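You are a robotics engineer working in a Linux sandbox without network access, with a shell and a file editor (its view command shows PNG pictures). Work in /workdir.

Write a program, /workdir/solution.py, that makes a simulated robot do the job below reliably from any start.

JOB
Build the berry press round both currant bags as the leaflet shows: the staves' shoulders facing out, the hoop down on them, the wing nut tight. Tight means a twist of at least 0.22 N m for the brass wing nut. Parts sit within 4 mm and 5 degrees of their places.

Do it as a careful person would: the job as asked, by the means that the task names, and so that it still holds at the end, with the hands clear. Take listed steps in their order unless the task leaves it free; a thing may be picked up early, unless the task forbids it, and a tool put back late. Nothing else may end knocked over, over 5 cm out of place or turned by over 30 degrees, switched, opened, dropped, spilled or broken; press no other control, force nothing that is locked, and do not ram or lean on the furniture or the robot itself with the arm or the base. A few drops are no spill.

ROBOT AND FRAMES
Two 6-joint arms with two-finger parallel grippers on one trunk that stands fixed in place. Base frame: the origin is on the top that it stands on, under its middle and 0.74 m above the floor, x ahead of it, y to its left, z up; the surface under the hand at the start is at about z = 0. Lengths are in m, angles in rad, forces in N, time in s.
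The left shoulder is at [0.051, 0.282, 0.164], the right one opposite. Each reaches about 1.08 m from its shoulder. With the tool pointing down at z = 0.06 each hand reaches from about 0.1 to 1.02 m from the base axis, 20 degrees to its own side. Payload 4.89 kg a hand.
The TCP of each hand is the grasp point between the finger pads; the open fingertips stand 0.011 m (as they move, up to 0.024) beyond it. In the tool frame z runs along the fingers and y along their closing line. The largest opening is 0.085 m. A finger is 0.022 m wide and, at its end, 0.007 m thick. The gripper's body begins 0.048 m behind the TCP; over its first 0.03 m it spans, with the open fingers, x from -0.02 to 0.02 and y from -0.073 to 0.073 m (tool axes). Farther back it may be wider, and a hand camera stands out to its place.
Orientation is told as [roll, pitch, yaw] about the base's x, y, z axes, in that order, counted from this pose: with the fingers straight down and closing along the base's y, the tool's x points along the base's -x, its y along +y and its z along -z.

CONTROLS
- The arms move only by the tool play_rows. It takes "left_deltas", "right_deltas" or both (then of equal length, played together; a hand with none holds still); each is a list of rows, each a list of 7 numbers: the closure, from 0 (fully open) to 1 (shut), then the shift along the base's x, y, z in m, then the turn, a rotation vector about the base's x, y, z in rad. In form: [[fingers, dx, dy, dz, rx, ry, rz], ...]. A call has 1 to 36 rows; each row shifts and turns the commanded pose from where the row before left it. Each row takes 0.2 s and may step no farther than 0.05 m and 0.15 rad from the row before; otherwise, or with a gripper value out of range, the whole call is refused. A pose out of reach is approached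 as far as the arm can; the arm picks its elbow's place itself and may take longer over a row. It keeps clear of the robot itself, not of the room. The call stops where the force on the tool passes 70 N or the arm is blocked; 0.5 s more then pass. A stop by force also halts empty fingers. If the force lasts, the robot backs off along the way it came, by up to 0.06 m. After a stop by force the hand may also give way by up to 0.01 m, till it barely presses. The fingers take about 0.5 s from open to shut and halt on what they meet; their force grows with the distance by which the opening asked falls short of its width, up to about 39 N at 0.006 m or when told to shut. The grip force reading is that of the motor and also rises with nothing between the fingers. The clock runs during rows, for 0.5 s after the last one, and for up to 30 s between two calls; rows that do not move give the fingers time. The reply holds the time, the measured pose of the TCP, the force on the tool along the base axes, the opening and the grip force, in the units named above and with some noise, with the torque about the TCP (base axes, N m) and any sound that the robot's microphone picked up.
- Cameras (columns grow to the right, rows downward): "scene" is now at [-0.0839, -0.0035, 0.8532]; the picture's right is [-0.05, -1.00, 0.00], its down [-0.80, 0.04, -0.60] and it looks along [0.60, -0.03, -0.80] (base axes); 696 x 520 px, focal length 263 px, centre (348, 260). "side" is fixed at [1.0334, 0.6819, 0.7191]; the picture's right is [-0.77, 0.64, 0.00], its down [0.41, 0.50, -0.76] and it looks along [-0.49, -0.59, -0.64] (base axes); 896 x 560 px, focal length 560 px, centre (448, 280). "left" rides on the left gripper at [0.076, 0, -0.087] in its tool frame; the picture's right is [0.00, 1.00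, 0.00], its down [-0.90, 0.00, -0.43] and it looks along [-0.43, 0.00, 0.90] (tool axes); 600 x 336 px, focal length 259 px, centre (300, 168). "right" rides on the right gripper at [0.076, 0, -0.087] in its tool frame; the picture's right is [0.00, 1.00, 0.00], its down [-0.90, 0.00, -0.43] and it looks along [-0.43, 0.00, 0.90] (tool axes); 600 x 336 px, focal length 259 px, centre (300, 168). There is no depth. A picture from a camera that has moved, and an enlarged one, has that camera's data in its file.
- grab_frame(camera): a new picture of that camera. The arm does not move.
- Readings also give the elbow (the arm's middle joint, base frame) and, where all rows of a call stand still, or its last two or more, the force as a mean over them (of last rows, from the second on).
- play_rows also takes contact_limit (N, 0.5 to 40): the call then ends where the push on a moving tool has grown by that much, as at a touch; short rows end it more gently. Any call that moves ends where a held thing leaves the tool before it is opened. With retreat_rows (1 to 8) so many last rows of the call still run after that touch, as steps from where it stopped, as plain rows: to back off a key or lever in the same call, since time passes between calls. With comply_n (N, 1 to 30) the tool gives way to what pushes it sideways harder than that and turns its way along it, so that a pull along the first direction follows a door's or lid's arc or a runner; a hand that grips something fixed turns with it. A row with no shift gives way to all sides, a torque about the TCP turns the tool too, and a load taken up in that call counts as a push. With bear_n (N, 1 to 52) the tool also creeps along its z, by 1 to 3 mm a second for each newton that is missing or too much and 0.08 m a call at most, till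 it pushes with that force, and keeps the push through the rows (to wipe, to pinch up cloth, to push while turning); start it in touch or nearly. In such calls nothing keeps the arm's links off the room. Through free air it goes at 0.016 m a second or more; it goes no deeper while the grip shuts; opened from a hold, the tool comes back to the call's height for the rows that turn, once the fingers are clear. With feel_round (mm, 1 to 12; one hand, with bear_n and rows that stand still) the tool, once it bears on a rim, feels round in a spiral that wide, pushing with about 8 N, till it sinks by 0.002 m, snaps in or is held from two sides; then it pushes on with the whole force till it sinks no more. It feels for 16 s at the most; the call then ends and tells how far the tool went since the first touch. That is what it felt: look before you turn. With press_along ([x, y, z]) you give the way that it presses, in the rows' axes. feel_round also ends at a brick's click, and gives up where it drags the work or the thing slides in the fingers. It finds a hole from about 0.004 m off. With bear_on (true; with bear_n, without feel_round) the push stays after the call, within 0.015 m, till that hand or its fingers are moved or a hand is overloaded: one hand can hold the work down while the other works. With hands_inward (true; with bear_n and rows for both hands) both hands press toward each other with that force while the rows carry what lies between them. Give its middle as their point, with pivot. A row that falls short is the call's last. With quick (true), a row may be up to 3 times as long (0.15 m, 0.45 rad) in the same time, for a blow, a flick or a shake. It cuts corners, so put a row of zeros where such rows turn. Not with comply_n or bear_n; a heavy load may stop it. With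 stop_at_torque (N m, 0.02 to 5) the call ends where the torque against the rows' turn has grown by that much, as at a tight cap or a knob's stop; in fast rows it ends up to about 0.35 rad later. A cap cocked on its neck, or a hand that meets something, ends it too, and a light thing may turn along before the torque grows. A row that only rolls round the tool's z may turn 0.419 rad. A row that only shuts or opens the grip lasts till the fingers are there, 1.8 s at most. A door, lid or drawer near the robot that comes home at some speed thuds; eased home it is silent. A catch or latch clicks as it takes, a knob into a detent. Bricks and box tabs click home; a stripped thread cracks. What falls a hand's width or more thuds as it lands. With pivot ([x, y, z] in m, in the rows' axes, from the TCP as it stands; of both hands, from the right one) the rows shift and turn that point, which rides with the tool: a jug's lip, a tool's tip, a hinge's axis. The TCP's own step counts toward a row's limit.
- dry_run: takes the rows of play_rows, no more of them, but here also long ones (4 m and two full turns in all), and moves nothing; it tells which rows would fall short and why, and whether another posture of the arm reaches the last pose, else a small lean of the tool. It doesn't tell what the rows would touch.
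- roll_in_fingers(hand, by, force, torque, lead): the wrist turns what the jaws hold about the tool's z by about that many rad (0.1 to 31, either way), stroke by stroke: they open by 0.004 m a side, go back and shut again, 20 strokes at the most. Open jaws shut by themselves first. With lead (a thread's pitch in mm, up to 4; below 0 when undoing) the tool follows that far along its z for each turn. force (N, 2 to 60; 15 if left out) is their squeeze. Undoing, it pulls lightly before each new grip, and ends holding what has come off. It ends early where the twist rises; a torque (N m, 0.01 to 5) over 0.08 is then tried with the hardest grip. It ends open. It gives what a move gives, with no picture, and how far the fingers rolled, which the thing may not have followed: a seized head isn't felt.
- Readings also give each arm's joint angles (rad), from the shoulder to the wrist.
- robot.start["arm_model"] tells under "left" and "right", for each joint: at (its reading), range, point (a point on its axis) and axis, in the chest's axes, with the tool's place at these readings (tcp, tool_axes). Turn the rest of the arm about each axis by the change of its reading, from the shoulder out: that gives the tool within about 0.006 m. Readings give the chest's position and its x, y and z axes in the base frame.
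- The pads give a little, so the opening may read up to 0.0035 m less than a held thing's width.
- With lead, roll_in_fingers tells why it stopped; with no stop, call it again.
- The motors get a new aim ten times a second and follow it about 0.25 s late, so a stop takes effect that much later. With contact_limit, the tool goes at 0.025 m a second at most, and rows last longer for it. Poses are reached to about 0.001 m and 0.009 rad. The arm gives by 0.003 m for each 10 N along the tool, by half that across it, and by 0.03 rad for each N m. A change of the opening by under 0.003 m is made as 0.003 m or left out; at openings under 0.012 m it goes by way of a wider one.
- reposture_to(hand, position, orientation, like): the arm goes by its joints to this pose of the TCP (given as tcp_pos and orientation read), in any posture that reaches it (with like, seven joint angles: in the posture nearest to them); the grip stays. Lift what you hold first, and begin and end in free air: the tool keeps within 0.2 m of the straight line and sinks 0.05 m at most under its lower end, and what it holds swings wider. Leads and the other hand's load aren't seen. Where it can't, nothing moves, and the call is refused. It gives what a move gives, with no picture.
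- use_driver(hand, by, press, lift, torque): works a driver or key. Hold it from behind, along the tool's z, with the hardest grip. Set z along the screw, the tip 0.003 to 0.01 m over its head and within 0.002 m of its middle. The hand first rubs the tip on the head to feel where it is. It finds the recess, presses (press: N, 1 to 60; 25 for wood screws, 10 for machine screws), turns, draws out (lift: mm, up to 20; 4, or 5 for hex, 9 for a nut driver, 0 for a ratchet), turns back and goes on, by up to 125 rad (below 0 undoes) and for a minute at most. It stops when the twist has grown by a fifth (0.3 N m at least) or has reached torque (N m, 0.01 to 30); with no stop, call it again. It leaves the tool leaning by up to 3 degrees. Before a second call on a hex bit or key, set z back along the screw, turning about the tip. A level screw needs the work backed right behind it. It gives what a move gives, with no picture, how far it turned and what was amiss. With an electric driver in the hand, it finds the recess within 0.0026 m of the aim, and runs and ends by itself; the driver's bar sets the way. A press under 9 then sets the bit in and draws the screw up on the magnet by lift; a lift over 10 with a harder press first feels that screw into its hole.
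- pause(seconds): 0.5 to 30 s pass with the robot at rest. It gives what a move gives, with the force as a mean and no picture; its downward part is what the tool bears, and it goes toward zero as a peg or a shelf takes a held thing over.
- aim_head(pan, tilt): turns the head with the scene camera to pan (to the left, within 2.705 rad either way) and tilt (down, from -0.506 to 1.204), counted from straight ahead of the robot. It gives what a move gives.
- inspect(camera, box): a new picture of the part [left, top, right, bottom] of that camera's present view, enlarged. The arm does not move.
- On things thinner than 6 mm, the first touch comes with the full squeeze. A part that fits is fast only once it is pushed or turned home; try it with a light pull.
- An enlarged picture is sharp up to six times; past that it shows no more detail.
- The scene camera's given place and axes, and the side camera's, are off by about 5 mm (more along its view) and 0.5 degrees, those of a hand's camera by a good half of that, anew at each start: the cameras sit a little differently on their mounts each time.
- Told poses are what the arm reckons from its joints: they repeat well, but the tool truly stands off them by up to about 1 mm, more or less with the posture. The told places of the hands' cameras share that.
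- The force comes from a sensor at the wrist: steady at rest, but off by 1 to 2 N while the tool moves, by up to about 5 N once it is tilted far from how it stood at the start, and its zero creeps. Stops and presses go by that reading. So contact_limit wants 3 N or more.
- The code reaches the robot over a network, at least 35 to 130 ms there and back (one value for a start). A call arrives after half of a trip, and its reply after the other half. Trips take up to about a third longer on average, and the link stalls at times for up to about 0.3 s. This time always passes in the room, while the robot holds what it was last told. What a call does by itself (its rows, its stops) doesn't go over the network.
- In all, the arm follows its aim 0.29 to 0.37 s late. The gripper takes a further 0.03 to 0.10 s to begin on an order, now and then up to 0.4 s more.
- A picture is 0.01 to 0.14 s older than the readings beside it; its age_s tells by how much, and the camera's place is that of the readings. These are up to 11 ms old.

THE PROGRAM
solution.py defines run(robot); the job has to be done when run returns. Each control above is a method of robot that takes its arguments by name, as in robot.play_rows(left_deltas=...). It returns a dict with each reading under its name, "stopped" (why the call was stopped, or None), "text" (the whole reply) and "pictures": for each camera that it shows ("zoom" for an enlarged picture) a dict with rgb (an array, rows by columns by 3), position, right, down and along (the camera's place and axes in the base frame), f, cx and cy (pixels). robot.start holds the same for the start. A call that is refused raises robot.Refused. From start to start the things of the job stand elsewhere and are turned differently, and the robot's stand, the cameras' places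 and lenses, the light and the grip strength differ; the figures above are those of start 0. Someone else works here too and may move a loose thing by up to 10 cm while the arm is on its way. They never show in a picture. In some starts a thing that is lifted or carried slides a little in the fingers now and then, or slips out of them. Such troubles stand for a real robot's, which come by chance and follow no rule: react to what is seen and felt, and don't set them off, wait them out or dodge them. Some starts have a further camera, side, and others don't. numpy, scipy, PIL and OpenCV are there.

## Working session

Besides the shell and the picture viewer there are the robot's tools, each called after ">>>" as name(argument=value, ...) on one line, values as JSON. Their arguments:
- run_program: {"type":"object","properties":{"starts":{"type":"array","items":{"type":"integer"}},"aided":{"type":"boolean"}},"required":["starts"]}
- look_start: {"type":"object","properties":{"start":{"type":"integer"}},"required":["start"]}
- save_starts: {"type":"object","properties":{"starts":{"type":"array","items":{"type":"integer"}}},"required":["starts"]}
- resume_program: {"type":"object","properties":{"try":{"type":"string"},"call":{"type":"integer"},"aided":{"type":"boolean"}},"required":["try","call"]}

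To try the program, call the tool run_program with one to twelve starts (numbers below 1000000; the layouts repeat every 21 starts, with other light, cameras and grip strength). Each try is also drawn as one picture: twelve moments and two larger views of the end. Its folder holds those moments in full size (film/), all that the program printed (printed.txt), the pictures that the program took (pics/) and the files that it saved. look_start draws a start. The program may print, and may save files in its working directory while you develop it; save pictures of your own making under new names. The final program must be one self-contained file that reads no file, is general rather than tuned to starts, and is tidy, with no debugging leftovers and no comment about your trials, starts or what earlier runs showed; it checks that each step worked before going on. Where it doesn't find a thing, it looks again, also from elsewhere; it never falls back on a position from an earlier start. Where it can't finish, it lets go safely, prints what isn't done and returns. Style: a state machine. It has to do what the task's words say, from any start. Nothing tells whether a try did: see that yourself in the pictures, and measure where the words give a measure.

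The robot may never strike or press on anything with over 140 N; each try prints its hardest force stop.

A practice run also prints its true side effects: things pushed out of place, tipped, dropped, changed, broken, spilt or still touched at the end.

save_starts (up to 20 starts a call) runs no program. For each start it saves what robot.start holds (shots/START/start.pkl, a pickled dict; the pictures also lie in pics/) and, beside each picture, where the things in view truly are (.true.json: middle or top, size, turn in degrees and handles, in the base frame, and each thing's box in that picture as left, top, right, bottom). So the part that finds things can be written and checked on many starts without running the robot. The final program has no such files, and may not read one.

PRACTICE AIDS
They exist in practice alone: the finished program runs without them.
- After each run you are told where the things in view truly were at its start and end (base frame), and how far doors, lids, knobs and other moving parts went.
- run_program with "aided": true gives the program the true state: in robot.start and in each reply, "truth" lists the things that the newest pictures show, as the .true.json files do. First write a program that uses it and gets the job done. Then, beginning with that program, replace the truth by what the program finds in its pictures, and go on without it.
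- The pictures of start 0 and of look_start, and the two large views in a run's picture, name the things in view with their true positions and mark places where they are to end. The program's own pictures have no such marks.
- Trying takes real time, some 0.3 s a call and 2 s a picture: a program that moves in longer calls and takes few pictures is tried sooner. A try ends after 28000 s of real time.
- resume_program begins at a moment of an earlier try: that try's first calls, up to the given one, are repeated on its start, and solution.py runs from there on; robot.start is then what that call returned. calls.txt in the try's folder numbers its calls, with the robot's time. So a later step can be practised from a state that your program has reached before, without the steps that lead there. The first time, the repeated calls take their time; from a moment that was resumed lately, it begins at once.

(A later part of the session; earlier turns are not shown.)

```bash
cd /workdir; ls; wc -l src/*.py dev/*.py; cat build.sh
```

```text
__pycache__
build.sh
dev
pics
runs
shots
solution.py
src
start0
   242 src/10_geometry.py
    70 src/20_parts.py
   237 src/30_fit.py
   172 src/40_arm.py
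   123 src/45_room.py
   223 src/50_find.py
   186 src/60_plan.py
   236 src/65_place.py
   446 src/70_job.py
     7 dev/basemake.py
    34 dev/caltest.py
    33 dev/ck.py
    79 dev/collect.py
    19 dev/data.py
    19 dev/exp.py
    29 dev/findtest.py
    23 dev/grid.py
    20 dev/heldtest.py
    19 dev/leaf.py
    50 dev/lib.py
    12 dev/mont.py
    19 dev/names.py
    39 dev/plantest.py
    63 dev/tail.py
    31 dev/x0.py
  2431 total
#!/bin/sh
cd /workdir
if [ "$1" = final ]; then cat src/*.py | grep -v '# dev$' | sed 's/  # final$//' > solution.py
else cat src/*.py dev/tail.py | grep -v '# final$' > solution.py; fi
python -m py_compile solution.py && wc -l solution.py
```

```bash
cd /workdir; cat src/10_geometry.py src/20_parts.py
```

```text
"""Builds the berry press round its two currant bags.

The hand cameras find each part by its colour and fit a model of its edges to the pictures.
A planner picks grasps and paths that keep the hand clear of everything known. A state machine
takes the parts in the leaflet's order and looks at each one before it goes on.
"""
import functools
import itertools

import cv2
import numpy as np
from scipy import ndimage
from scipy.spatial import ConvexHull, cKDTree
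from scipy.spatial.transform import Rotation

MM = 1e-3
DEG = np.pi / 180
X_AXIS, Y_AXIS, UP = np.eye(3)


# ---------------------------------------------------------------- poses

def turn(vector):
    return cv2.Rodrigues(np.asarray(vector, float))[0]


def turn_vector(matrix):
    return Rotation.from_matrix(matrix).as_rotvec()


def rot_x(angle):
    return turn([angle, 0, 0])


def rot_y(angle):
    return turn([0, angle, 0])


def rot_z(angle):
    return turn([0, 0, angle])


def pose(position=(0, 0, 0), axes=np.eye(3)):
    result = np.eye(4)
    result[:3, :3] = axes
    result[:3, 3] = position
    return result


def inverse(frame):
    return pose(-frame[:3, :3].T @ frame[:3, 3], frame[:3, :3].T)


def carry(frame, points):
    return np.asarray(points) @ frame[:3, :3].T + frame[:3, 3]


def shifted(frame, shift):
    return pose(frame[:3, 3] + shift, frame[:3, :3])


def apart(first, second):
    """Distance and angle between two poses."""
    cosine = (np.trace(first[:3, :3].T @ second[:3, :3]) - 1) / 2
    return np.linalg.norm(first[:3, 3] - second[:3, 3]), np.arccos(np.clip(cosine, -1, 1))


def between(start, end, share):
    spin = turn_vector(end[:3, :3] @ start[:3, :3].T)
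    return pose(start[:3, 3] + share * (end[:3, 3] - start[:3, 3]), turn(share * spin) @ start[:3, :3])


def unit(vectors):
    return vectors / np.maximum(np.linalg.norm(vectors, axis=-1, keepdims=True), 1e-12)


def wrap(angle):
    return (angle + np.pi) % (2 * np.pi) - np.pi


def heading(vector):
    return np.arctan2(vector[1], vector[0])


def tilt_of(frame):
    return np.arccos(np.clip(frame[2, 2], -1, 1))


def levelling(direction, goal=UP):
    """The least turn that takes a direction to the goal."""
    axis = np.cross(direction, goal)
    angle = np.arctan2(np.linalg.norm(axis), direction @ goal)
    return turn(unit(axis) * angle) if np.linalg.norm(axis) > 1e-9 else rot_x(angle)


# ---------------------------------------------------------------- shapes (outlines in mm)

def circle(radius, corners=32, phase=0.0):
    angles = phase + np.arange(corners) * 2 * np.pi / corners
    return radius * np.column_stack([np.cos(angles), np.sin(angles)])


def rectangle(x0, x1, y0, y1):
    return np.array([[x0, y0], [x1, y0], [x1, y1], [x0, y1]], float)


def half_round(radius, flat, corners):
    angles = np.linspace(np.arcsin(flat / radius), np.pi - np.arcsin(flat / radius), corners)
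    return radius * np.column_stack([np.cos(angles), np.sin(angles)])


def layer(outline, z):
    return np.column_stack([outline, np.full(len(outline), z)])


def prism(outline, z0, z1):
    return np.vstack([layer(outline, z0), layer(outline, z1)])


def box(x0, x1, y0, y1, z0, z1):
    return prism(rectangle(x0, x1, y0, y1), z0, z1)


def slab(profile, y0, y1):
    """An outline in x and z, drawn out along y."""
    return prism(np.array(profile, float), y0, y1)[:, [0, 2, 1]]


def turned(points, angle):
    return points @ rot_z(angle).T


class Solid:
    """A convex body: its corners, its face planes and its edges with the two faces of each."""

    def __init__(self, corners):
        self.corners = np.asarray(corners, float)
        hull = ConvexHull(self.corners)
        same = np.abs(hull.equations[:, None] - hull.equations[None]).max(2) < 1e-6
        face = same.argmax(1)
        self.planes = hull.equations[np.unique(face)]
        self.triangles = self.corners[hull.simplices]
        self.edges = [(*np.delete(hull.simplices[i], k), hull.equations[i, :3], hull.equations[j, :3])
                      for i, row in enumerate(hull.neighbors) for k, j in enumerate(row)
                      if i < j and face[i] != face[j]]
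        self.middle = self.corners.mean(0)
        self.radius = np.linalg.norm(self.corners - self.middle, axis=1).max()

    def distance(self, points):
        return (points @ self.planes[:, :3].T + self.planes[:, 3]).max(-1)

    def hides(self, eye, points):
        """Which of the sight lines from the eye to the points pass through the body."""
        rays = points - eye
        reach = np.clip(rays @ (self.middle - eye) / (rays * rays).sum(1), 0, 1)
        hidden = np.linalg.norm(eye + reach[:, None] * rays - self.middle, axis=1) < self.radius
        if hidden.any():
            height = self.planes[:, :3] @ eye + self.planes[:, 3]
            rate = rays[hidden] @ self.planes[:, :3].T
            crossing = -height / np.where(np.abs(rate) < 1e-12, 1e-12, rate)
            enter = np.where(rate <= -1e-12, crossing, 0).max(1)
            leave = np.where(rate > -1e-12, crossing, 1).min(1)
            hidden[hidden] = np.maximum(enter, 0) < np.minimum(leave, 1)
        return hidden

    def surface(self, spacing):
        points = []
        for a, b, c in self.triangles:
            a, b, c = min([(a, b, c), (b, c, a), (c, a, b)], key=lambda t: np.linalg.norm(t[1] - t[2]))
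            rows = int(max(np.linalg.norm(b - a), np.linalg.norm(c - a)) / spacing) + 2
            for share in np.linspace(0, 1, rows):
                count = int(share * np.linalg.norm(c - b) / spacing) + 2
                points.append(np.linspace(a + share * (b - a), a + share * (c - a), count))
        return np.vstack(points)


def thinned(points, spacing):
    return points[np.sort(np.unique(np.round(points / spacing).astype(int), axis=0, return_index=True)[1])]


class Shape:
    """A rigid thing made of convex bodies, with points along the edges that a camera can see.

    `bodies` show their edges, `plain` bodies only take up room, and `rims` are further closed
    edges on faces that look up.
    """

    def __init__(self, bodies, rims=(), plain=(), spacing=2.5, skin=3.0):
        self.solids = [Solid(np.asarray(body) * MM) for body in (*bodies, *plain)]
        self.vertices = np.vstack([*bodies, *rims]) * MM
        self.corners = np.vstack([solid.corners for solid in self.solids])
        edges, first = [], 0
        for solid in self.solids[:len(bodies)]:
            edges += [(first + a, first + b, one, other) for a, b, one, other in solid.edges]
            first += len(solid.corners)
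        for rim in rims:
            edges += [(first + k, first + (k + 1) % len(rim), UP, UP) for k in range(len(rim))]
            first += len(rim)
        self._sample(edges, spacing * MM)
        self.middle = (self.corners.min(0) + self.corners.max(0)) / 2
        self.radius = np.linalg.norm(self.corners - self.middle, axis=1).max()
        surface = np.vstack([solid.surface(0.7 * skin * MM) for solid in self.solids])
        self.skin = thinned(np.vstack([self.corners, surface]), skin * MM)

    def _sample(self, edges, spacing):
        rows = []
        for a, b, one, other in edges:
            count = max(1, round(np.linalg.norm(self.vertices[b] - self.vertices[a]) / spacing))
            rows += [(a, b, (k + 0.5) / count, *one, *other) for k in range(count)]
        rows = np.array(rows)
        ends, share, one, other = rows[:, :2].astype(int), rows[:, 2:3], rows[:, 3:6], rows[:, 6:9]
        start, end = self.vertices[ends[:, 0]], self.vertices[ends[:, 1]]
        points = start + share * (end - start)
        bend = (one * other).sum(1, keepdims=True)
        along_one, along_other = unit(bend * one - other), unit(bend * other - one)
        covered_one = self.distance(points + 0.1 * MM * one + 0.2 * MM * along_one) < 0
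        covered_other = self.distance(points + 0.1 * MM * other + 0.2 * MM * along_other) < 0
        inner = self.distance(points + 0.2 * MM * (one + other)) < 0
        keep = ~(covered_one | covered_other) | (inner & (covered_one != covered_other))
        lift = np.where(covered_one[:, None], other - one, np.where(covered_other[:, None], one - other, one + other))
        self.ends, self.share = ends[keep], share[keep]
        self.points, self.tangents = points[keep], unit(end - start)[keep]
        self.one, self.other, self.lift = one[keep], other[keep], unit(lift)[keep]
        self.rounded = ((bend[:, 0] > np.cos(24 * DEG)) & (bend[:, 0] < 1 - 1e-9))[keep]

    def distance(self, points):
        return np.min([solid.distance(points) for solid in self.solids], axis=0)

    def hides(self, eye, points):
        hidden = np.zeros(len(points), bool)
        for solid in self.solids:
            hidden |= solid.hides(eye, points)
        return hidden

    def seen_from(self, eye):
        """The indices of the edge points that show from the eye (in the shape's own frame)."""
        sight = unit(eye - self.points)
        one, other = (self.one * sight).sum(1), (self.other * sight).sum(1)
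        shows = np.where(self.rounded, one * other < 0, np.maximum(one, other) > 0.03)
        shows &= np.abs((self.tangents * sight).sum(1)) < 0.985
        index = np.flatnonzero(shows)
        return index[~self.hides(eye, self.points[index] + 0.3 * MM * self.lift[index])]


# ---------------------------------------------------------------- the parts (mm, each on its own foot)

def decagon(apothem):
    return circle(apothem / np.cos(18 * DEG), 10, 18 * DEG)


def ring(inner, outer, z0, z1, pieces):
    ends = [(circle(inner, pieces)[[k - 1, k]], circle(outer, pieces)[[k - 1, k]]) for k in range(pieces)]
    return [prism(np.vstack(pair), z0, z1) for pair in ends]


SPINDLE = np.vstack([prism(circle(7, 16), 41, 195), layer(circle(5, 16), 197)])
SPOUT = box(-12, 12, -128, -107, 28, 40.4)
BASE = Shape(
    [SPINDLE],
    rims=[layer(circle(108, 64), 40.4), layer(circle(104, 64), 40.4), layer(decagon(80.4), 46.4), layer(decagon(53.9), 46.4),
          *(turned(layer(rectangle(57.7, 76.2, -15.2, 15.2), 46.4), k * 36 * DEG) for k in range(10))],
    plain=[prism(circle(108), 0, 40.4), prism(decagon(80.4), 31, 46.4), SPOUT], skin=12)
RIB_AND_SPOUT = Shape([box(-53, 53, -5, 5, 31, 41), SPOUT], plain=[SPINDLE], skin=12)

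STAVE = Shape([np.vstack([layer(rectangle(-7, 7, -13, 13), 0), box(-9, 9, -15, 15, 2, 74)]),
               np.vstack([box(-9, 3, -15, 15, 74, 91), layer(rectangle(-7.3, 0.2, -14, 14), 96)])], spacing=2)
BAG = Shape([np.vstack([layer(half_round(48.4, 7.8, 11), 0), prism(half_round(50.9, 7.2, 11), 12, 54),
                        layer(half_round(49.5, 8.35, 11), 67)])], plain=[prism(half_round(44, 13, 11), 60, 69)], skin=4)
BOARD = Shape([prism(half_round(55.8, 8, 15), 0, 11.9), box(-39.7, 39.7, 21.1, 34.8, 11.9, 27.7)])
BLOCK = Shape([box(-44.8, 44.8, -11.8, 11.8, 0, 23.8)])
PLATE = Shape([box(-42.7, 42.7, -17.8, 17.8, 0, 6), prism(circle(16, 20), 6, 18)], rims=[layer(circle(7.5, 16), 18)], spacing=2)
WING = slab([(13, 3.5), (30.2, 6.8), (43.6, 16.8), (43.6, 27.4), (36.4, 32), (13, 20.6)], -3.2, 3.2)
NUT = Shape([prism(circle(16, 20), 0, 22), WING, turned(WING, np.pi)], rims=[layer(circle(7.3, 16), 22)], spacing=2)
EAR = box(74.5, 96.4, -7, 7, 1.2, 14.8)
HOOP = Shape([*ring(72.3, 75.3, 0, 16, 32), EAR, turned(EAR, np.pi)], spacing=4)

LEAFLET = Shape([slab([(0, 0), (-143, 267.5), (-145, 266.5), (-2, 0)], -210, 210), box(-195, -2, -210, 210, 0, 1.5)],
                spacing=8, skin=8)
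BEHIND = Shape([box(-200, -175, -900, 900, 100, 280), box(-90, -40, -20, 20, 100, 850)], spacing=500, skin=15)
MAT = box(-135, 135, -145, 145, 0, 8)
RACK = Shape([MAT, *(box(x - 2.8, x + 2.8, -135, 135, 8, 20) for x in (-123, -97.3, -57.7, -32.2))], spacing=6, skin=20)
TRAY = Shape([MAT, *(turned(box(60, 82, -5, 5, 8, 16), k * np.pi / 2) + [-52, -62, 0] for k in range(4))], spacing=6, skin=20)


# ---------------------------------------------------------------- the hand (mm, in the tool's frame)

WIDEST = 85.3 * MM


def fingertip(width):
    """How far the fingertips stand beyond the TCP at an opening (m)."""
    return np.sqrt(0.0571 ** 2 - (width / 2 - 0.0049) ** 2) - 0.032


@functools.lru_cache(maxsize=None)
def fingers(width_mm):
    gap, tip = width_mm / 2, fingertip(width_mm * MM) / MM
    elbow = [(58 + width_mm / 6, -62 - width_mm / 4), (58 + width_mm / 6, -76 - width_mm / 4)]
    across = [(11, [(gap, tip), (gap + 7, tip), (gap + 7, tip - 37.5), (gap, tip - 37.5)]),
              (7.5, [(gap + 7, tip - 6.5), (gap + 14, tip - 6.5), (gap + 14, tip - 40), (gap + 7, tip - 40)]),
              (14, [(gap + 3, tip - 37), (gap + 32, tip - 37), *elbow, (gap + 3, tip - 52)]),
              (19.5, [(gap + 2, tip - 38), (gap + 14, tip - 38), (20, -84), (6, -84)])]
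    bodies = [slab(profile, -half, half)[:, [1, 0, 2]] for half, profile in across]
    return Shape([*bodies, *(body * [1, -1, 1] for body in bodies)], spacing=50, skin=4)


PALM = Shape([np.vstack([layer(rectangle(-20, 20, -22, 22), -48), box(-33, 33, -43, 43, -101, -78)]),
              prism(circle(40, 12), -165, -101), box(-57, -30, -20, 20, -123, -82),
              box(64, 99, -14, 14, -117, -81), box(30, 90, -14, 14, -140, -108)], spacing=50, skin=9)
PADS = pose([0, 0, 0.012])
LENS = np.array([0.076, 0.0, -0.087])
SIGHT = unit(np.array([-0.431, 0.0, 0.902]))
```

```bash
cd /workdir; cat src/30_fit.py
```

```text
# ---------------------------------------------------------------- pictures and edge fits

CONTRAST = np.vstack([np.full(3, 1 / 3), np.sqrt(2) * (np.eye(3) - 1 / 3)]).astype(np.float32)


class View:
    """A picture with its camera's place. `hand` lists the (shape, pose) of the fingers in it."""

    def __init__(self, picture, mount=np.eye(4), hand=()):
        self.rgb = np.ascontiguousarray(picture["rgb"])
        axes = np.column_stack([picture["right"], picture["down"], picture["along"]])
        self.told = pose(picture["position"], Rotation.from_matrix(axes).as_matrix())
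        self.camera = self.told @ mount
        self.f = picture["f"]
        self.centre = np.array([picture["cx"], picture["cy"]]) - 0.5
        self.size = np.array(self.rgb.shape[1::-1])
        self.hand = list(hand)
        self._blurred, self._responses = {}, {}

    @property
    def eye(self):
        return self.camera[:3, 3]

    def local(self, points):
        return (points - self.eye) @ self.camera[:3, :3]

    def project(self, points):
        local = self.local(points)
        return self.centre + self.f * local[..., :2] / np.maximum(local[..., 2:], 1e-3)

    def rays(self, pixels):
        flat = (np.asarray(pixels, float) - self.centre) / self.f
        return np.concatenate([flat, np.ones_like(flat[..., :1])], -1) @ self.camera[:3, :3].T

    def on_level(self, pixels, z):
        rays = self.rays(pixels)
        return self.eye + rays * ((z - self.eye[2]) / np.minimum(rays[..., 2:], -1e-6))

    def holds(self, pixels, border=0):
        return ((pixels >= border) & (pixels <= self.size - 1 - border)).all(-1)

    def tones(self, step):
        """The picture on a scale that gives dark and bright edges like weight."""
        if step not in self._blurred:
            image = np.log(self.rgb.astype(np.float32) + 40)
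            self._blurred[step] = cv2.GaussianBlur(image, (0, 0), 0.7 * step)
        return self._blurred[step]

    def responses(self, spread):
        """For eight edge directions: how well an edge near each pixel runs that way (0 to 255)."""
        if spread not in self._responses:
            step = 1 if spread < 4 else 2
            slopes = [cv2.Sobel(self.tones(step), cv2.CV_32F, *order, scale=step / 8) for order in ((1, 0), (0, 1))]
            across, down = (cv2.transform(slope, CONTRAST) for slope in slopes)
            xx, xy, yy = (np.einsum("ijk,ijk->ij", a, b) for a, b in ((across, across), (across, down), (down, down)))
            along = [np.sqrt(np.abs(xx * c * c + xy * (2 * c * s) + yy * s * s)) for c, s in circle(1, 16)[:8].tolist()]
            disc = cv2.getStructuringElement(cv2.MORPH_ELLIPSE, (2 * spread + 1,) * 2)
            clear = [np.maximum(along[k] - 1.5 * along[k - 4], 0) for k in range(8)]
            self._responses[spread] = np.stack([cv2.dilate((255 * c / (c + 0.02)).astype(np.uint8), disc) for c in clear])
        return self._responses[spread]

    def unhidden(self, points, others=()):
        free = np.ones(len(points), bool)
        rays = unit(points - self.eye)
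        for shape, frame in (*self.hand, *others):
            middle = carry(frame, shape.middle) - self.eye
            near = np.flatnonzero(free & (middle @ middle - (rays @ middle) ** 2 < shape.radius ** 2))
            if len(near):
                back = inverse(frame)
                free[near] = ~shape.hides(carry(back, self.eye), carry(back, points[near] - 1.5 * MM * rays[near]))
        return free


def sample(image, pixels):
    pixels = pixels.astype(np.float32)
    return cv2.remap(image, pixels[..., 0], pixels[..., 1], cv2.INTER_LINEAR, borderMode=cv2.BORDER_REPLICATE)


class Edges:
    """The edge points of a posed shape in one view, each matched to a step in the picture."""

    FULL = 0.035

    def __init__(self, view, shape, frame, others=()):
        index = shape.seen_from(carry(inverse(frame), view.eye))
        points = carry(frame, shape.points[index])
        keep = view.holds(view.project(points), 3)
        keep[keep] = view.unhidden(points[keep], others)
        self.view, self.index, self.own = view, index[keep], shape.points[index[keep]]
        self.tangents = shape.tangents[self.index]

    def _project(self, frame):
        points = carry(frame, self.own)
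        pixels = self.view.project(points)
        along = self.view.project(points + MM * self.tangents @ frame[:3, :3].T) - pixels
        self.scale = self.view.local(points)[:, 2] / self.view.f
        self.share = np.clip(np.linalg.norm(along, axis=1) * self.scale / MM, 0, 1)
        self.normal = unit(along)[:, ::-1] * [1, -1]
        return points, pixels, unit(along)

    def sweep(self, frame, shifts, slack, most=120):
        """The summed edge response for each of many shifts of the pose, and the most it could be."""
        points = self._project(frame)[0]
        every = len(points) // most + 1
        maps = self.view.responses(int(np.clip(round(slack / np.median(self.scale)), 0, 6)))
        way = np.round(heading(self.normal[::every].T) * 8 / np.pi).astype(int) % 8
        pixels = np.clip(self.view.project(points[::every] + shifts[:, None]) + 0.5, 0, self.view.size - 1).astype(int)
        share = self.share[::every] * every
        return maps[way, pixels[..., 1], pixels[..., 0]] @ share / 255, share.sum()

    def match(self, frame, reach):
        """Looks for each point's step within `reach` (m) across its edge."""
        view, (_, pixels, along) = self.view, self._project(frame)
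        span = max(reach / np.median(self.scale), 1.5)
        step = 1 if span < 12 else 2 if span < 24 else 3
        offsets = step * np.arange(-int(span / step) - 3, int(span / step) + 4)
        line = pixels[:, None] + offsets[:, None] * self.normal[:, None]
        profile = sum(sample(view.tones(step), line + k * step * along[:, None]) for k in (-1.5, 0, 1.5)) / 3
        slope = np.linalg.norm((profile[:, 2:] - profile[:, :-2]) @ CONTRAST.T, axis=2) / 2
        before, peak, after = slope[:, :-2], slope[:, 1:-1], slope[:, 2:]
        worth = (peak >= before) * (peak > after) * peak / (peak + self.FULL)
        worth *= np.exp(-0.7 * (offsets[2:-2] / span) ** 2)
        best = np.arange(len(pixels)), worth.argmax(1)
        between = (before[best] - after[best]) / np.minimum(2 * (before[best] - 2 * peak[best] + after[best]), -1e-9)
        self.found = pixels + (offsets[2:-2][best[1]] + step * np.clip(between, -0.5, 0.5))[:, None] * self.normal
        self.strength = np.clip(peak[best] / self.FULL, 0, 1) * (worth[best] > 0)

    def misses(self, frame):
        """How far each point lies from its step (m), and how that changes as the point moves."""
        view, points = self.view, carry(frame, self.own)
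        local = view.local(points)
        miss = ((view.project(points) - self.found) * self.normal).sum(1) * self.scale
        inward = -(self.normal * local[:, :2]).sum(1) / local[:, 2]
        return points, miss, np.column_stack([self.normal, inward]) @ view.camera[:3, :3].T

    def weights(self, miss, reach):
        limit = np.maximum(reach, 1.5 * self.scale)
        return self.share * self.strength ** 2 * np.clip(1 - (miss / limit) ** 2, 0, 1) ** 2

    def agreement(self, frame):
        miss = self.misses(frame)[1]
        return self.strength * np.exp(-0.5 * (miss / np.maximum(0.5 * MM, 0.8 * self.scale)) ** 2)


def nudged(frame, middle, step):
    """The pose after a small shift and a small turn about `middle`."""
    change = turn(step[3:])
    return pose(middle + step[:3] + change @ (frame[:3, 3] - middle), change @ frame[:3, :3])


def visible_edges(views, shape, frame, others):
    edges = [Edges(view, shape, frame, others) for view in views]
    return [each for each in edges if len(each.own) > 5]


def edge_score(views, shape, frame, others=()):
    """The share of the shape's visible edges that the pictures bear out."""
    edges = visible_edges(views, shape, frame, others)
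    for each in edges:
        each.match(frame, 1.2 * MM)
    return sum(each.share @ each.agreement(frame) for each in edges) / (sum(each.share.sum() for each in edges) + 10)


def square_grid(reach, step, axes=np.eye(3)):
    ticks = step * np.arange(-round(reach / step), round(reach / step) + 1)
    return np.array(list(itertools.product(ticks, ticks))) @ axes[:, :2].T


def slide(views, shape, frame, shifts, slack, others=()):
    """Tries the pose at each shift. Gives the best one's score and pose."""
    total, most = np.zeros(len(shifts)), 10.0
    for edges in visible_edges(views, shape, frame, others):
        response, share = edges.sweep(frame, shifts, slack)
        total, most = total + response, most + share
    return total.max() / most, shifted(frame, shifts[total.argmax()])


LOOSE = np.array([20 * MM] * 3 + [20 * DEG] * 3)
FLAT = np.array([20 * MM, 20 * MM, 0.05 * MM, 0.05 * DEG, 0.05 * DEG, 20 * DEG])


def fit(views, shape, frame, others=(), reaches=(4, 2.5, 1.5, 1, 1), give=LOOSE, axes=np.eye(3)):
    """Draws the pose onto the pictures' edges. `give` tells how far it may stray, along `axes`."""
    start, start_middle = frame, carry(frame, shape.middle)
    prior = np.kron(np.eye(2), axes.T) / np.asarray(give)[:, None]
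    looked_from, edges = None, []
    for reach in np.array(reaches) * MM:
        if looked_from is None or apart(frame, looked_from)[0] > 2 * MM or apart(frame, looked_from)[1] > 2 * DEG:
            looked_from, edges = frame, visible_edges(views, shape, frame, others)
        if not edges:
            break
        for each in edges:
            each.match(frame, reach)
        for _ in range(2):
            middle = carry(frame, shape.middle)
            strayed = np.concatenate([middle - start_middle, turn_vector(frame[:3, :3] @ start[:3, :3].T)])
            normal, right = prior.T @ prior, -prior.T @ prior @ strayed
            for each in edges:
                points, miss, rate = each.misses(frame)
                rows = np.hstack([rate, np.cross(points - middle, rate)])
                weight = each.weights(miss, 1.3 * reach) / np.maximum(reach, each.scale) ** 2
                normal += rows.T @ (rows * weight[:, None])
                right -= rows.T @ (miss * weight)
            frame = nudged(frame, middle, np.linalg.solve(normal, right))
    return frame


def calibrate(views, shape, frame, others=()):
    """Fits the pose of a shape that stands level together with the error of the camera's mount."""
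    prior = 1 / np.concatenate([FLAT, [3 * MM] * 3, [0.4 * DEG] * 3]) ** 2
    mount = np.eye(4)
    for view in views:
        view.camera = view.told
    for coarse, reach in ((18, 2), (6, 1.5), (0, 1.5), (0, 1), (0, 1)):
        edges = visible_edges(views, shape, frame, others)
        for each in edges:
            shifts = square_grid(coarse * MM, MM, each.view.camera[:3, :3])
            each.match(slide([each.view], shape, frame, shifts, 0.7 * MM, others)[1] if coarse else frame, reach * MM)
        for _ in range(3):
            normal, right = np.diag(prior), np.zeros(12)
            right[6:] = -prior[6:] * np.concatenate([mount[:3, 3], turn_vector(mount[:3, :3])])
            for each in edges:
                points, miss, rate = each.misses(frame)
                own_rate = rate @ each.view.camera[:3, :3]
                rows = np.hstack([rate, np.cross(points - frame[:3, 3], rate),
                                  -own_rate, -np.cross(each.view.local(points), own_rate)])
                weight = each.weights(miss, 1.5 * (reach + coarse) * MM) / (2 * MM) ** 2
                normal += rows.T @ (rows * weight[:, None])
                right -= rows.T @ (miss * weight)
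            step = np.linalg.solve(normal, right)
            frame = nudged(frame, frame[:3, 3], step[:6] * [1, 1, 0, 0, 0, 1])
            mount = mount @ pose(step[6:9], turn(step[9:]))
            for view in views:
                view.camera = view.told @ mount
    return frame, mount
```

```bash
cd /workdir; cat src/40_arm.py src/45_room.py
```

```text
# ---------------------------------------------------------------- the arms

DOWN = np.diag([-1.0, 1.0, -1.0])
ROLL_LIMIT = 2.98
UNKNOWN_MOUNT = np.eye(4)
PICTURE = np.array([600, 336])
BALLS = np.array([0.065, 0.068] + [0.057] * 11 + [0.055] * 8 + [0.065] * 4 + [0.06, 0.1, 0.075])
UPPER_ARM, LINKS = slice(0, 13), slice(0, -3)


def wrist_of(side, tcp, along):
    """The wrist's place from the shoulder, the axes of the arm's plane, and the line of zero roll."""
    wrist = tcp - 0.242 * along - [0.06, 0.42 * side, 0.164]
    swing = np.arctan2(wrist[..., 1], wrist[..., 0])
    swing = swing + side * np.arcsin(np.minimum(0.134 / np.linalg.norm(wrist[..., :2], axis=-1), 1))
    out = np.stack([np.cos(swing), np.sin(swing), 0 * swing], -1)
    across = np.cross(UP, out)
    return wrist, out, across, unit(np.cross(along, across))


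def roll_of(side, frames):
    along, back = frames[..., :3, 2], -frames[..., :3, 0]
    zero = wrist_of(side, frames[..., :3, 3], along)[3]
    return np.arctan2((np.cross(zero, along) * back).sum(-1), (zero * back).sum(-1))


def rolled(side, tcp, along, roll):
    zero = wrist_of(side, tcp, along)[3]
    x_axis = -np.cos(roll) * zero - np.sin(roll) * np.cross(zero, along)
    return pose(tcp, np.column_stack([x_axis, np.cross(along, x_axis), along]))


def posture(side, frames):
    """Whether the arm reaches each of the tool's poses, and the middles of the balls that fill its links."""
    along = frames[:, :3, 2]
    wrist, out, across, zero = wrist_of(side, frames[:, :3, 3], along)
    knuckle = wrist - 0.1 * zero
    ahead, high = (knuckle * out).sum(1), knuckle[:, 2]
    bend = np.arccos(np.clip((ahead ** 2 + high ** 2 - 0.425 ** 2 - 0.392 ** 2) / (2 * 0.425 * 0.392), -1, 1))
    lean = np.arctan2(ahead, high) - np.arctan2(0.392 * np.sin(bend), 0.425 + 0.392 * np.cos(bend))
    pitch = lean + bend - np.arctan2(-zero[:, 2], (zero * out).sum(1))
    reaches = (bend > 0.4) & (bend < 2.7) & (np.abs(lean) < 1.5) & (pitch > -0.3) & (pitch < 3.4) & (ahead > 0.02)
    reaches &= (np.abs((along * across).sum(1)) < 0.88) & (np.abs(roll_of(side, frames)) < ROLL_LIMIT)
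    elbow = 0.425 * (np.sin(lean)[:, None] * out + np.cos(lean)[:, None] * UP)
    offset = -side * 0.134 * across
    balls = [[0.8 * offset, 1.12 * offset], np.linspace(1.03 * offset, elbow + 1.03 * offset, 12)[1:],
             np.linspace(elbow, knuckle - offset, 8), [knuckle - offset / 2, knuckle, (knuckle + wrist) / 2, wrist],
             [wrist + 0.07 * along, wrist + 0.14 * along, wrist + 0.21 * along]]
    return reaches, np.concatenate(balls).transpose(1, 0, 2) + [0.06, 0.42 * side, 0.164]


def glide(side, start, end, speed=0.22, spin=0.65):
    """One pose a row from `start` to `end`, eased at both ends. Long turns keep the roll in range."""
    length, angle = apart(start, end)
    rolls = roll_of(side, np.array([start, end]))
    by_roll = angle > 0.5 or abs(rolls[1] - rolls[0]) > np.pi
    if by_roll:
        angle = max(angle, abs(rolls[1] - rolls[0]))
    cruise = max(length / speed, angle / spin) / 0.2
    for slower in 1.1 ** np.arange(25):
        count = int(np.ceil(cruise * slower)) + 2
        pace = np.minimum(np.minimum(np.arange(count), np.arange(count)[::-1]) + 0.8, 2.2)
        poses = []
        for share in np.cumsum(pace) / pace.sum():
            tcp = start[:3, 3] + share * (end[:3, 3] - start[:3, 3])
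            if by_roll:
                along = unit(start[:3, 2] + share * (end[:3, 2] - start[:3, 2]))
                poses.append(rolled(side, tcp, along, rolls[0] + share * (rolls[1] - rolls[0])))
            else:
                poses.append(between(start, end, share))
        if all(apart(a, b)[1] < 0.148 for a, b in zip([start, *poses], poses)):
            break
    return poses


def looking(eye, target, swing=0.0):
    """The tool's pose that sets its camera at `eye`, aimed at `target`, with the fingers toward `swing`."""
    axes = levelling(-UP, unit(np.subtract(target, eye))) @ rot_z(swing) @ rot_y(np.arctan2(-SIGHT[0], SIGHT[2])) @ DOWN
    return pose(eye - axes @ LENS, axes)


class Arm:
    """One arm with its gripper and its camera."""

    def __init__(self, robot, name):
        self.robot, self.name, self.side = robot, name, 1 if name == "left" else -1
        self.closure, self.mount, self.other = 0.0, UNKNOWN_MOUNT, None
        self.parking, self.waiting = pose([0.34, 0.56 * self.side, 0.48], DOWN), pose([0.40, 0.26 * self.side, 0.42], DOWN)
        self.focal = robot.start["pictures"][name]["f"]
        self.read(robot.start)

    def read(self, reply):
        axes = Rotation.from_euler("xyz", reply[self.name + "_orientation"]).as_matrix() @ DOWN
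        self.pose = pose(reply[self.name + "_tcp_pos"], axes)
        self.force = np.array(reply[self.name + "_force"])
        self.torque = np.array(reply[self.name + "_wrist_torque"])
        self.width = reply[self.name + "_grip_width"]
        self.squeeze = reply[self.name + "_gripper_force"]
        self.reply = reply

    def follow(self, poses, **options):
        """Plays one row for each pose. Gives the reason if the robot stopped early."""
        aim = self.pose
        for first_row in range(0, len(poses), 36):
            rows = []
            for goal in poses[first_row:first_row + 36]:
                shift = np.round(goal[:3, 3] - aim[:3, 3], 4)
                spin = np.round(turn_vector(goal[:3, :3] @ aim[:3, :3].T), 4)
                rows.append([self.closure, *shift.tolist(), *spin.tolist()])
                aim = pose(aim[:3, 3] + shift, turn(spin) @ aim[:3, :3])
            if self.play(rows, **options):
                return self.reply["stopped"]
        return None

    def play(self, rows, **options):
        self.read(self.robot.play_rows(**{self.name + "_deltas": rows}, **options))
        note("   ", self.name, len(rows), options, "at", self.pose[:3, 3] / MM, "roll", self.roll, "F", self.force, "T", self.torque, "w", self.width / MM, self.reply["stopped"], level=2)  # dev
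        return self.reply["stopped"]

    @property
    def roll(self):
        return roll_of(self.side, self.pose)

    def roll_to(self, roll, step, **options):
        """Turns the tool about its own z, by `step` a row at the most."""
        angle = self.roll - roll
        count = min(int(abs(angle) / step) + 1, 36)
        spin = np.round(self.pose[:3, 2] * np.clip(angle / count, -step, step), 4)
        return self.play([[self.closure, 0, 0, 0, *spin.tolist()]] * count, **options)

    def move(self, end, speed=0.22, **options):
        return self.follow([*glide(self.side, self.pose, end, speed), end], **options)

    def creep(self, end, step, limit):
        """Moves in short rows till it is there or touches something. Gives the reason if it stopped."""
        length, angle = apart(self.pose, end)
        count = int(max(length / step, angle / (3 * DEG))) + 1
        return self.follow([between(self.pose, end, (k + 1) / count) for k in range(count)], contact_limit=limit)

    def set_width(self, width):
        self.closure = float(np.clip(1 - width / WIDEST, 0, 1))
        return self.follow([self.pose] * 3)

    def hand(self):
        return [(fingers(round(min(self.width, WIDEST) / MM)), self.pose)]

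    def picture(self, window=None):
        """The camera's whole picture, or an enlarged window (left, top, right, bottom) of it."""
        if window is None:
            return self.robot.grab_frame(camera=self.name)["pictures"][self.name]
        return self.robot.inspect(camera=self.name, box=[int(v) for v in window])["pictures"]["zoom"]

    def view(self, window=None):
        return View(self.picture(window), self.mount, self.hand())

    def close_view(self, shape, frame):
        """A view that is enlarged round a posed shape."""
        camera = self.pose @ pose(LENS, np.column_stack([Y_AXIS, np.cross(SIGHT, Y_AXIS), SIGHT])) @ self.mount
        local = carry(inverse(camera) @ frame, shape.corners)
        pixels = np.clip(PICTURE / 2 + self.focal * local[:, :2] / np.maximum(local[:, 2:], 0.02), 0, PICTURE)
        low, high = pixels.min(0), pixels.max(0)
        size = PICTURE / 12 * np.clip(np.ceil(12 * ((high - low + 36) / PICTURE).max()), 4, 12)
        corner = np.clip(np.round((low + high - size) / 2), 0, PICTURE - size)
        return self.view(None if size[0] == PICTURE[0] else [*corner, *(corner + size)])

    def wide_view(self):
        """The part of the picture above the fingers, at more than twice the detail."""
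        tiles = [[self.picture((u, v, u + 250, v + 140)) for u in (50, 300)] for v in (0, 140)]
        whole = np.vstack([np.hstack([tile["rgb"] for tile in row]) for row in tiles])
        return View(dict(tiles[0][0], rgb=whole), self.mount, self.hand())


# ---------------------------------------------------------------- what stands in the hand's way

CORNER, CELLS = np.array([0.0, -0.85]), np.array([850, 1700])
MARGINS = np.array([1, 2, 3.5, 6, 10]) * MM
TRAVEL_MARGIN, TRAVEL_FLOOR = 20 * MM, 120 * MM


class Thing:
    """A shape at a known pose."""

    def __init__(self, shape, frame):
        self.shape, self.frame = shape, frame
        self._drawn_at, self._patches = None, {}

    @property
    def middle(self):
        return carry(self.frame, self.shape.middle)

    def patches(self, margin):
        """The heights of its bodies, grown by the margin, each with its window in the height map."""
        if self._drawn_at is not self.frame:
            self._drawn_at, self._patches = self.frame, {}
        if margin not in self._patches:
            self._patches[margin] = [self._patch(solid, margin) for solid in self.shape.solids]
        return self._patches[margin]

    def _patch(self, solid, margin):
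        corners = carry(self.frame, solid.corners)
        low, high = (np.clip((end[:2] - CORNER) / MM, 0, CELLS).astype(int)
                     for end in (corners.min(0) - margin, corners.max(0) + margin + MM))
        x, y = (CORNER[k] + MM * (np.arange(low[k], high[k], dtype=np.float32) + 0.5) for k in (0, 1))
        top = np.full((len(x), len(y)), corners[:, 2].max() + margin, np.float32)
        bottom = np.full_like(top, -1)
        for nx, ny, nz, offset in solid.planes @ inverse(self.frame):
            height = (margin - offset - nx * x[:, None] - ny * y) / (nz if abs(nz) > 1e-6 else 1e-6)
            np.minimum(top, height, out=top) if nz > -1e-6 else np.maximum(bottom, height, out=bottom)
        return np.s_[low[0]:high[0], low[1]:high[1]], np.where(top >= bottom, top, 0)


class Ground:
    """The table and some things on it, as height maps. What is clear of them stays so on the way up."""

    def __init__(self, things):
        self.things, self._maps, self._tree = list(things), {}, None

    def heights(self, points, margin=0.0):
        if margin not in self._maps:
            heights = self._maps[margin] = np.full(CELLS, margin, np.float32)
            for thing in self.things:
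                for window, patch in thing.patches(margin):
                    np.maximum(heights[window], patch, out=heights[window])
        cells = np.clip((points[..., :2] - CORNER) / MM, 0, CELLS - 1).astype(int)
        return self._maps[margin][cells[..., 0], cells[..., 1]]

    def depth(self, points, margin):
        """How far each set of points would have to rise to keep the margin."""
        return (self.heights(points, margin) - points[..., 2]).max(-1)

    def clearance(self, points):
        """The widest of the standard margins that each set of points keeps, or 0."""
        kept, open_sets = np.zeros(len(points)), np.arange(len(points))
        for margin in MARGINS:
            open_sets = open_sets[self.depth(points[open_sets], margin) <= 0]
            kept[open_sets] = margin
        return kept

    def distance(self, points):
        if self._tree is None:
            self._tree = cKDTree(np.vstack([carry(thing.frame, thing.shape.skin) for thing in self.things]))
        return np.minimum(self._tree.query(points, distance_upper_bound=0.12)[0], points[..., 2])


def spread(frames, points):
    """The points as each of the frames carries them."""
    return points @ frames[:, :3, :3].transpose(0, 2, 1) + frames[:, None, :3, 3]


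def hand_points(width):
    return np.vstack([fingers(round(min(width, WIDEST) / MM)).skin, PALM.skin])


def arm_room(arm, frames, ground, other_tool):
    """For each tool pose, the room left between the links and the things, the hand and the other arm; -1 out of reach."""
    reaches, balls = posture(arm.side, frames)
    things = ground.distance(balls[:, LINKS]) - BALLS[LINKS]
    own = np.linalg.norm(spread(frames, PALM.corners)[:, :, None] - balls[:, None, UPPER_ARM], axis=3) - BALLS[UPPER_ARM]
    other = np.linalg.norm(balls[:, :, None] - posture(-arm.side, other_tool[None])[1][0], axis=3) - BALLS[:, None] - BALLS
    room = np.min([things.min(1), own.min((1, 2)) - 0.02, other.min((1, 2)) - 0.02], axis=0)
    return np.where(reaches, room, -1)


def route(arm, ground, start, end, points):
    """Row by row from start to end: straight if that is clear, else up, across and down. None if no way is."""
    def at_least(frame, level):
        return shifted(frame, UP * max(level - frame[2, 3], 0))

    def lowest_level(stops):
        frames = np.array([frame for a, b in zip(stops, stops[1:]) for frame in glide(arm.side, a, b, 0.08, 0.4)])
        depth = ground.depth(spread(frames, points[::3]), TRAVEL_MARGIN)
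        if np.linalg.norm((end - start)[:2, 3]) > 0.08:
            depth = np.maximum(depth, TRAVEL_FLOOR - spread(frames, points[::3])[..., 2].min(1))
        return (frames[:, 2, 3] + depth)[depth > 0].max(initial=0)

    def clear(frames):
        room = arm_room(arm, np.array([start, *frames]), ground, arm.other.pose)
        tight = np.minimum(np.maximum.accumulate(room), 0) - 4 * MM
        return room[-1] > -2 * MM and (room > tight).all() and (room[6:] > -1).all()

    middle = (start[:3, 3] + end[:3, 3]) / 2
    detours = [[]] + [[rolled(arm.side, np.array([x, y, middle[2]]), -UP, roll_of(arm.side, end))]
                      for y in (middle[1], start[1, 3], end[1, 3]) for x in (0.45, 0.55)]
    for extra, detour in itertools.product((0, 0.08, 0.16), detours):
        level = lowest_level([start, *detour, end])
        if extra:
            level = max(level, min(start[2, 3], end[2, 3])) + extra
        stops = [start, *(at_least(frame, level) for frame in (start, *detour, end)), end]
        legs = [glide(arm.side, a, b) for a, b in zip(stops, stops[1:]) if sum(apart(a, b)) > 1e-5]
        frames = [frame for leg in legs for frame in leg] + [end, end]
        if clear(frames):
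            return frames
    return None
```

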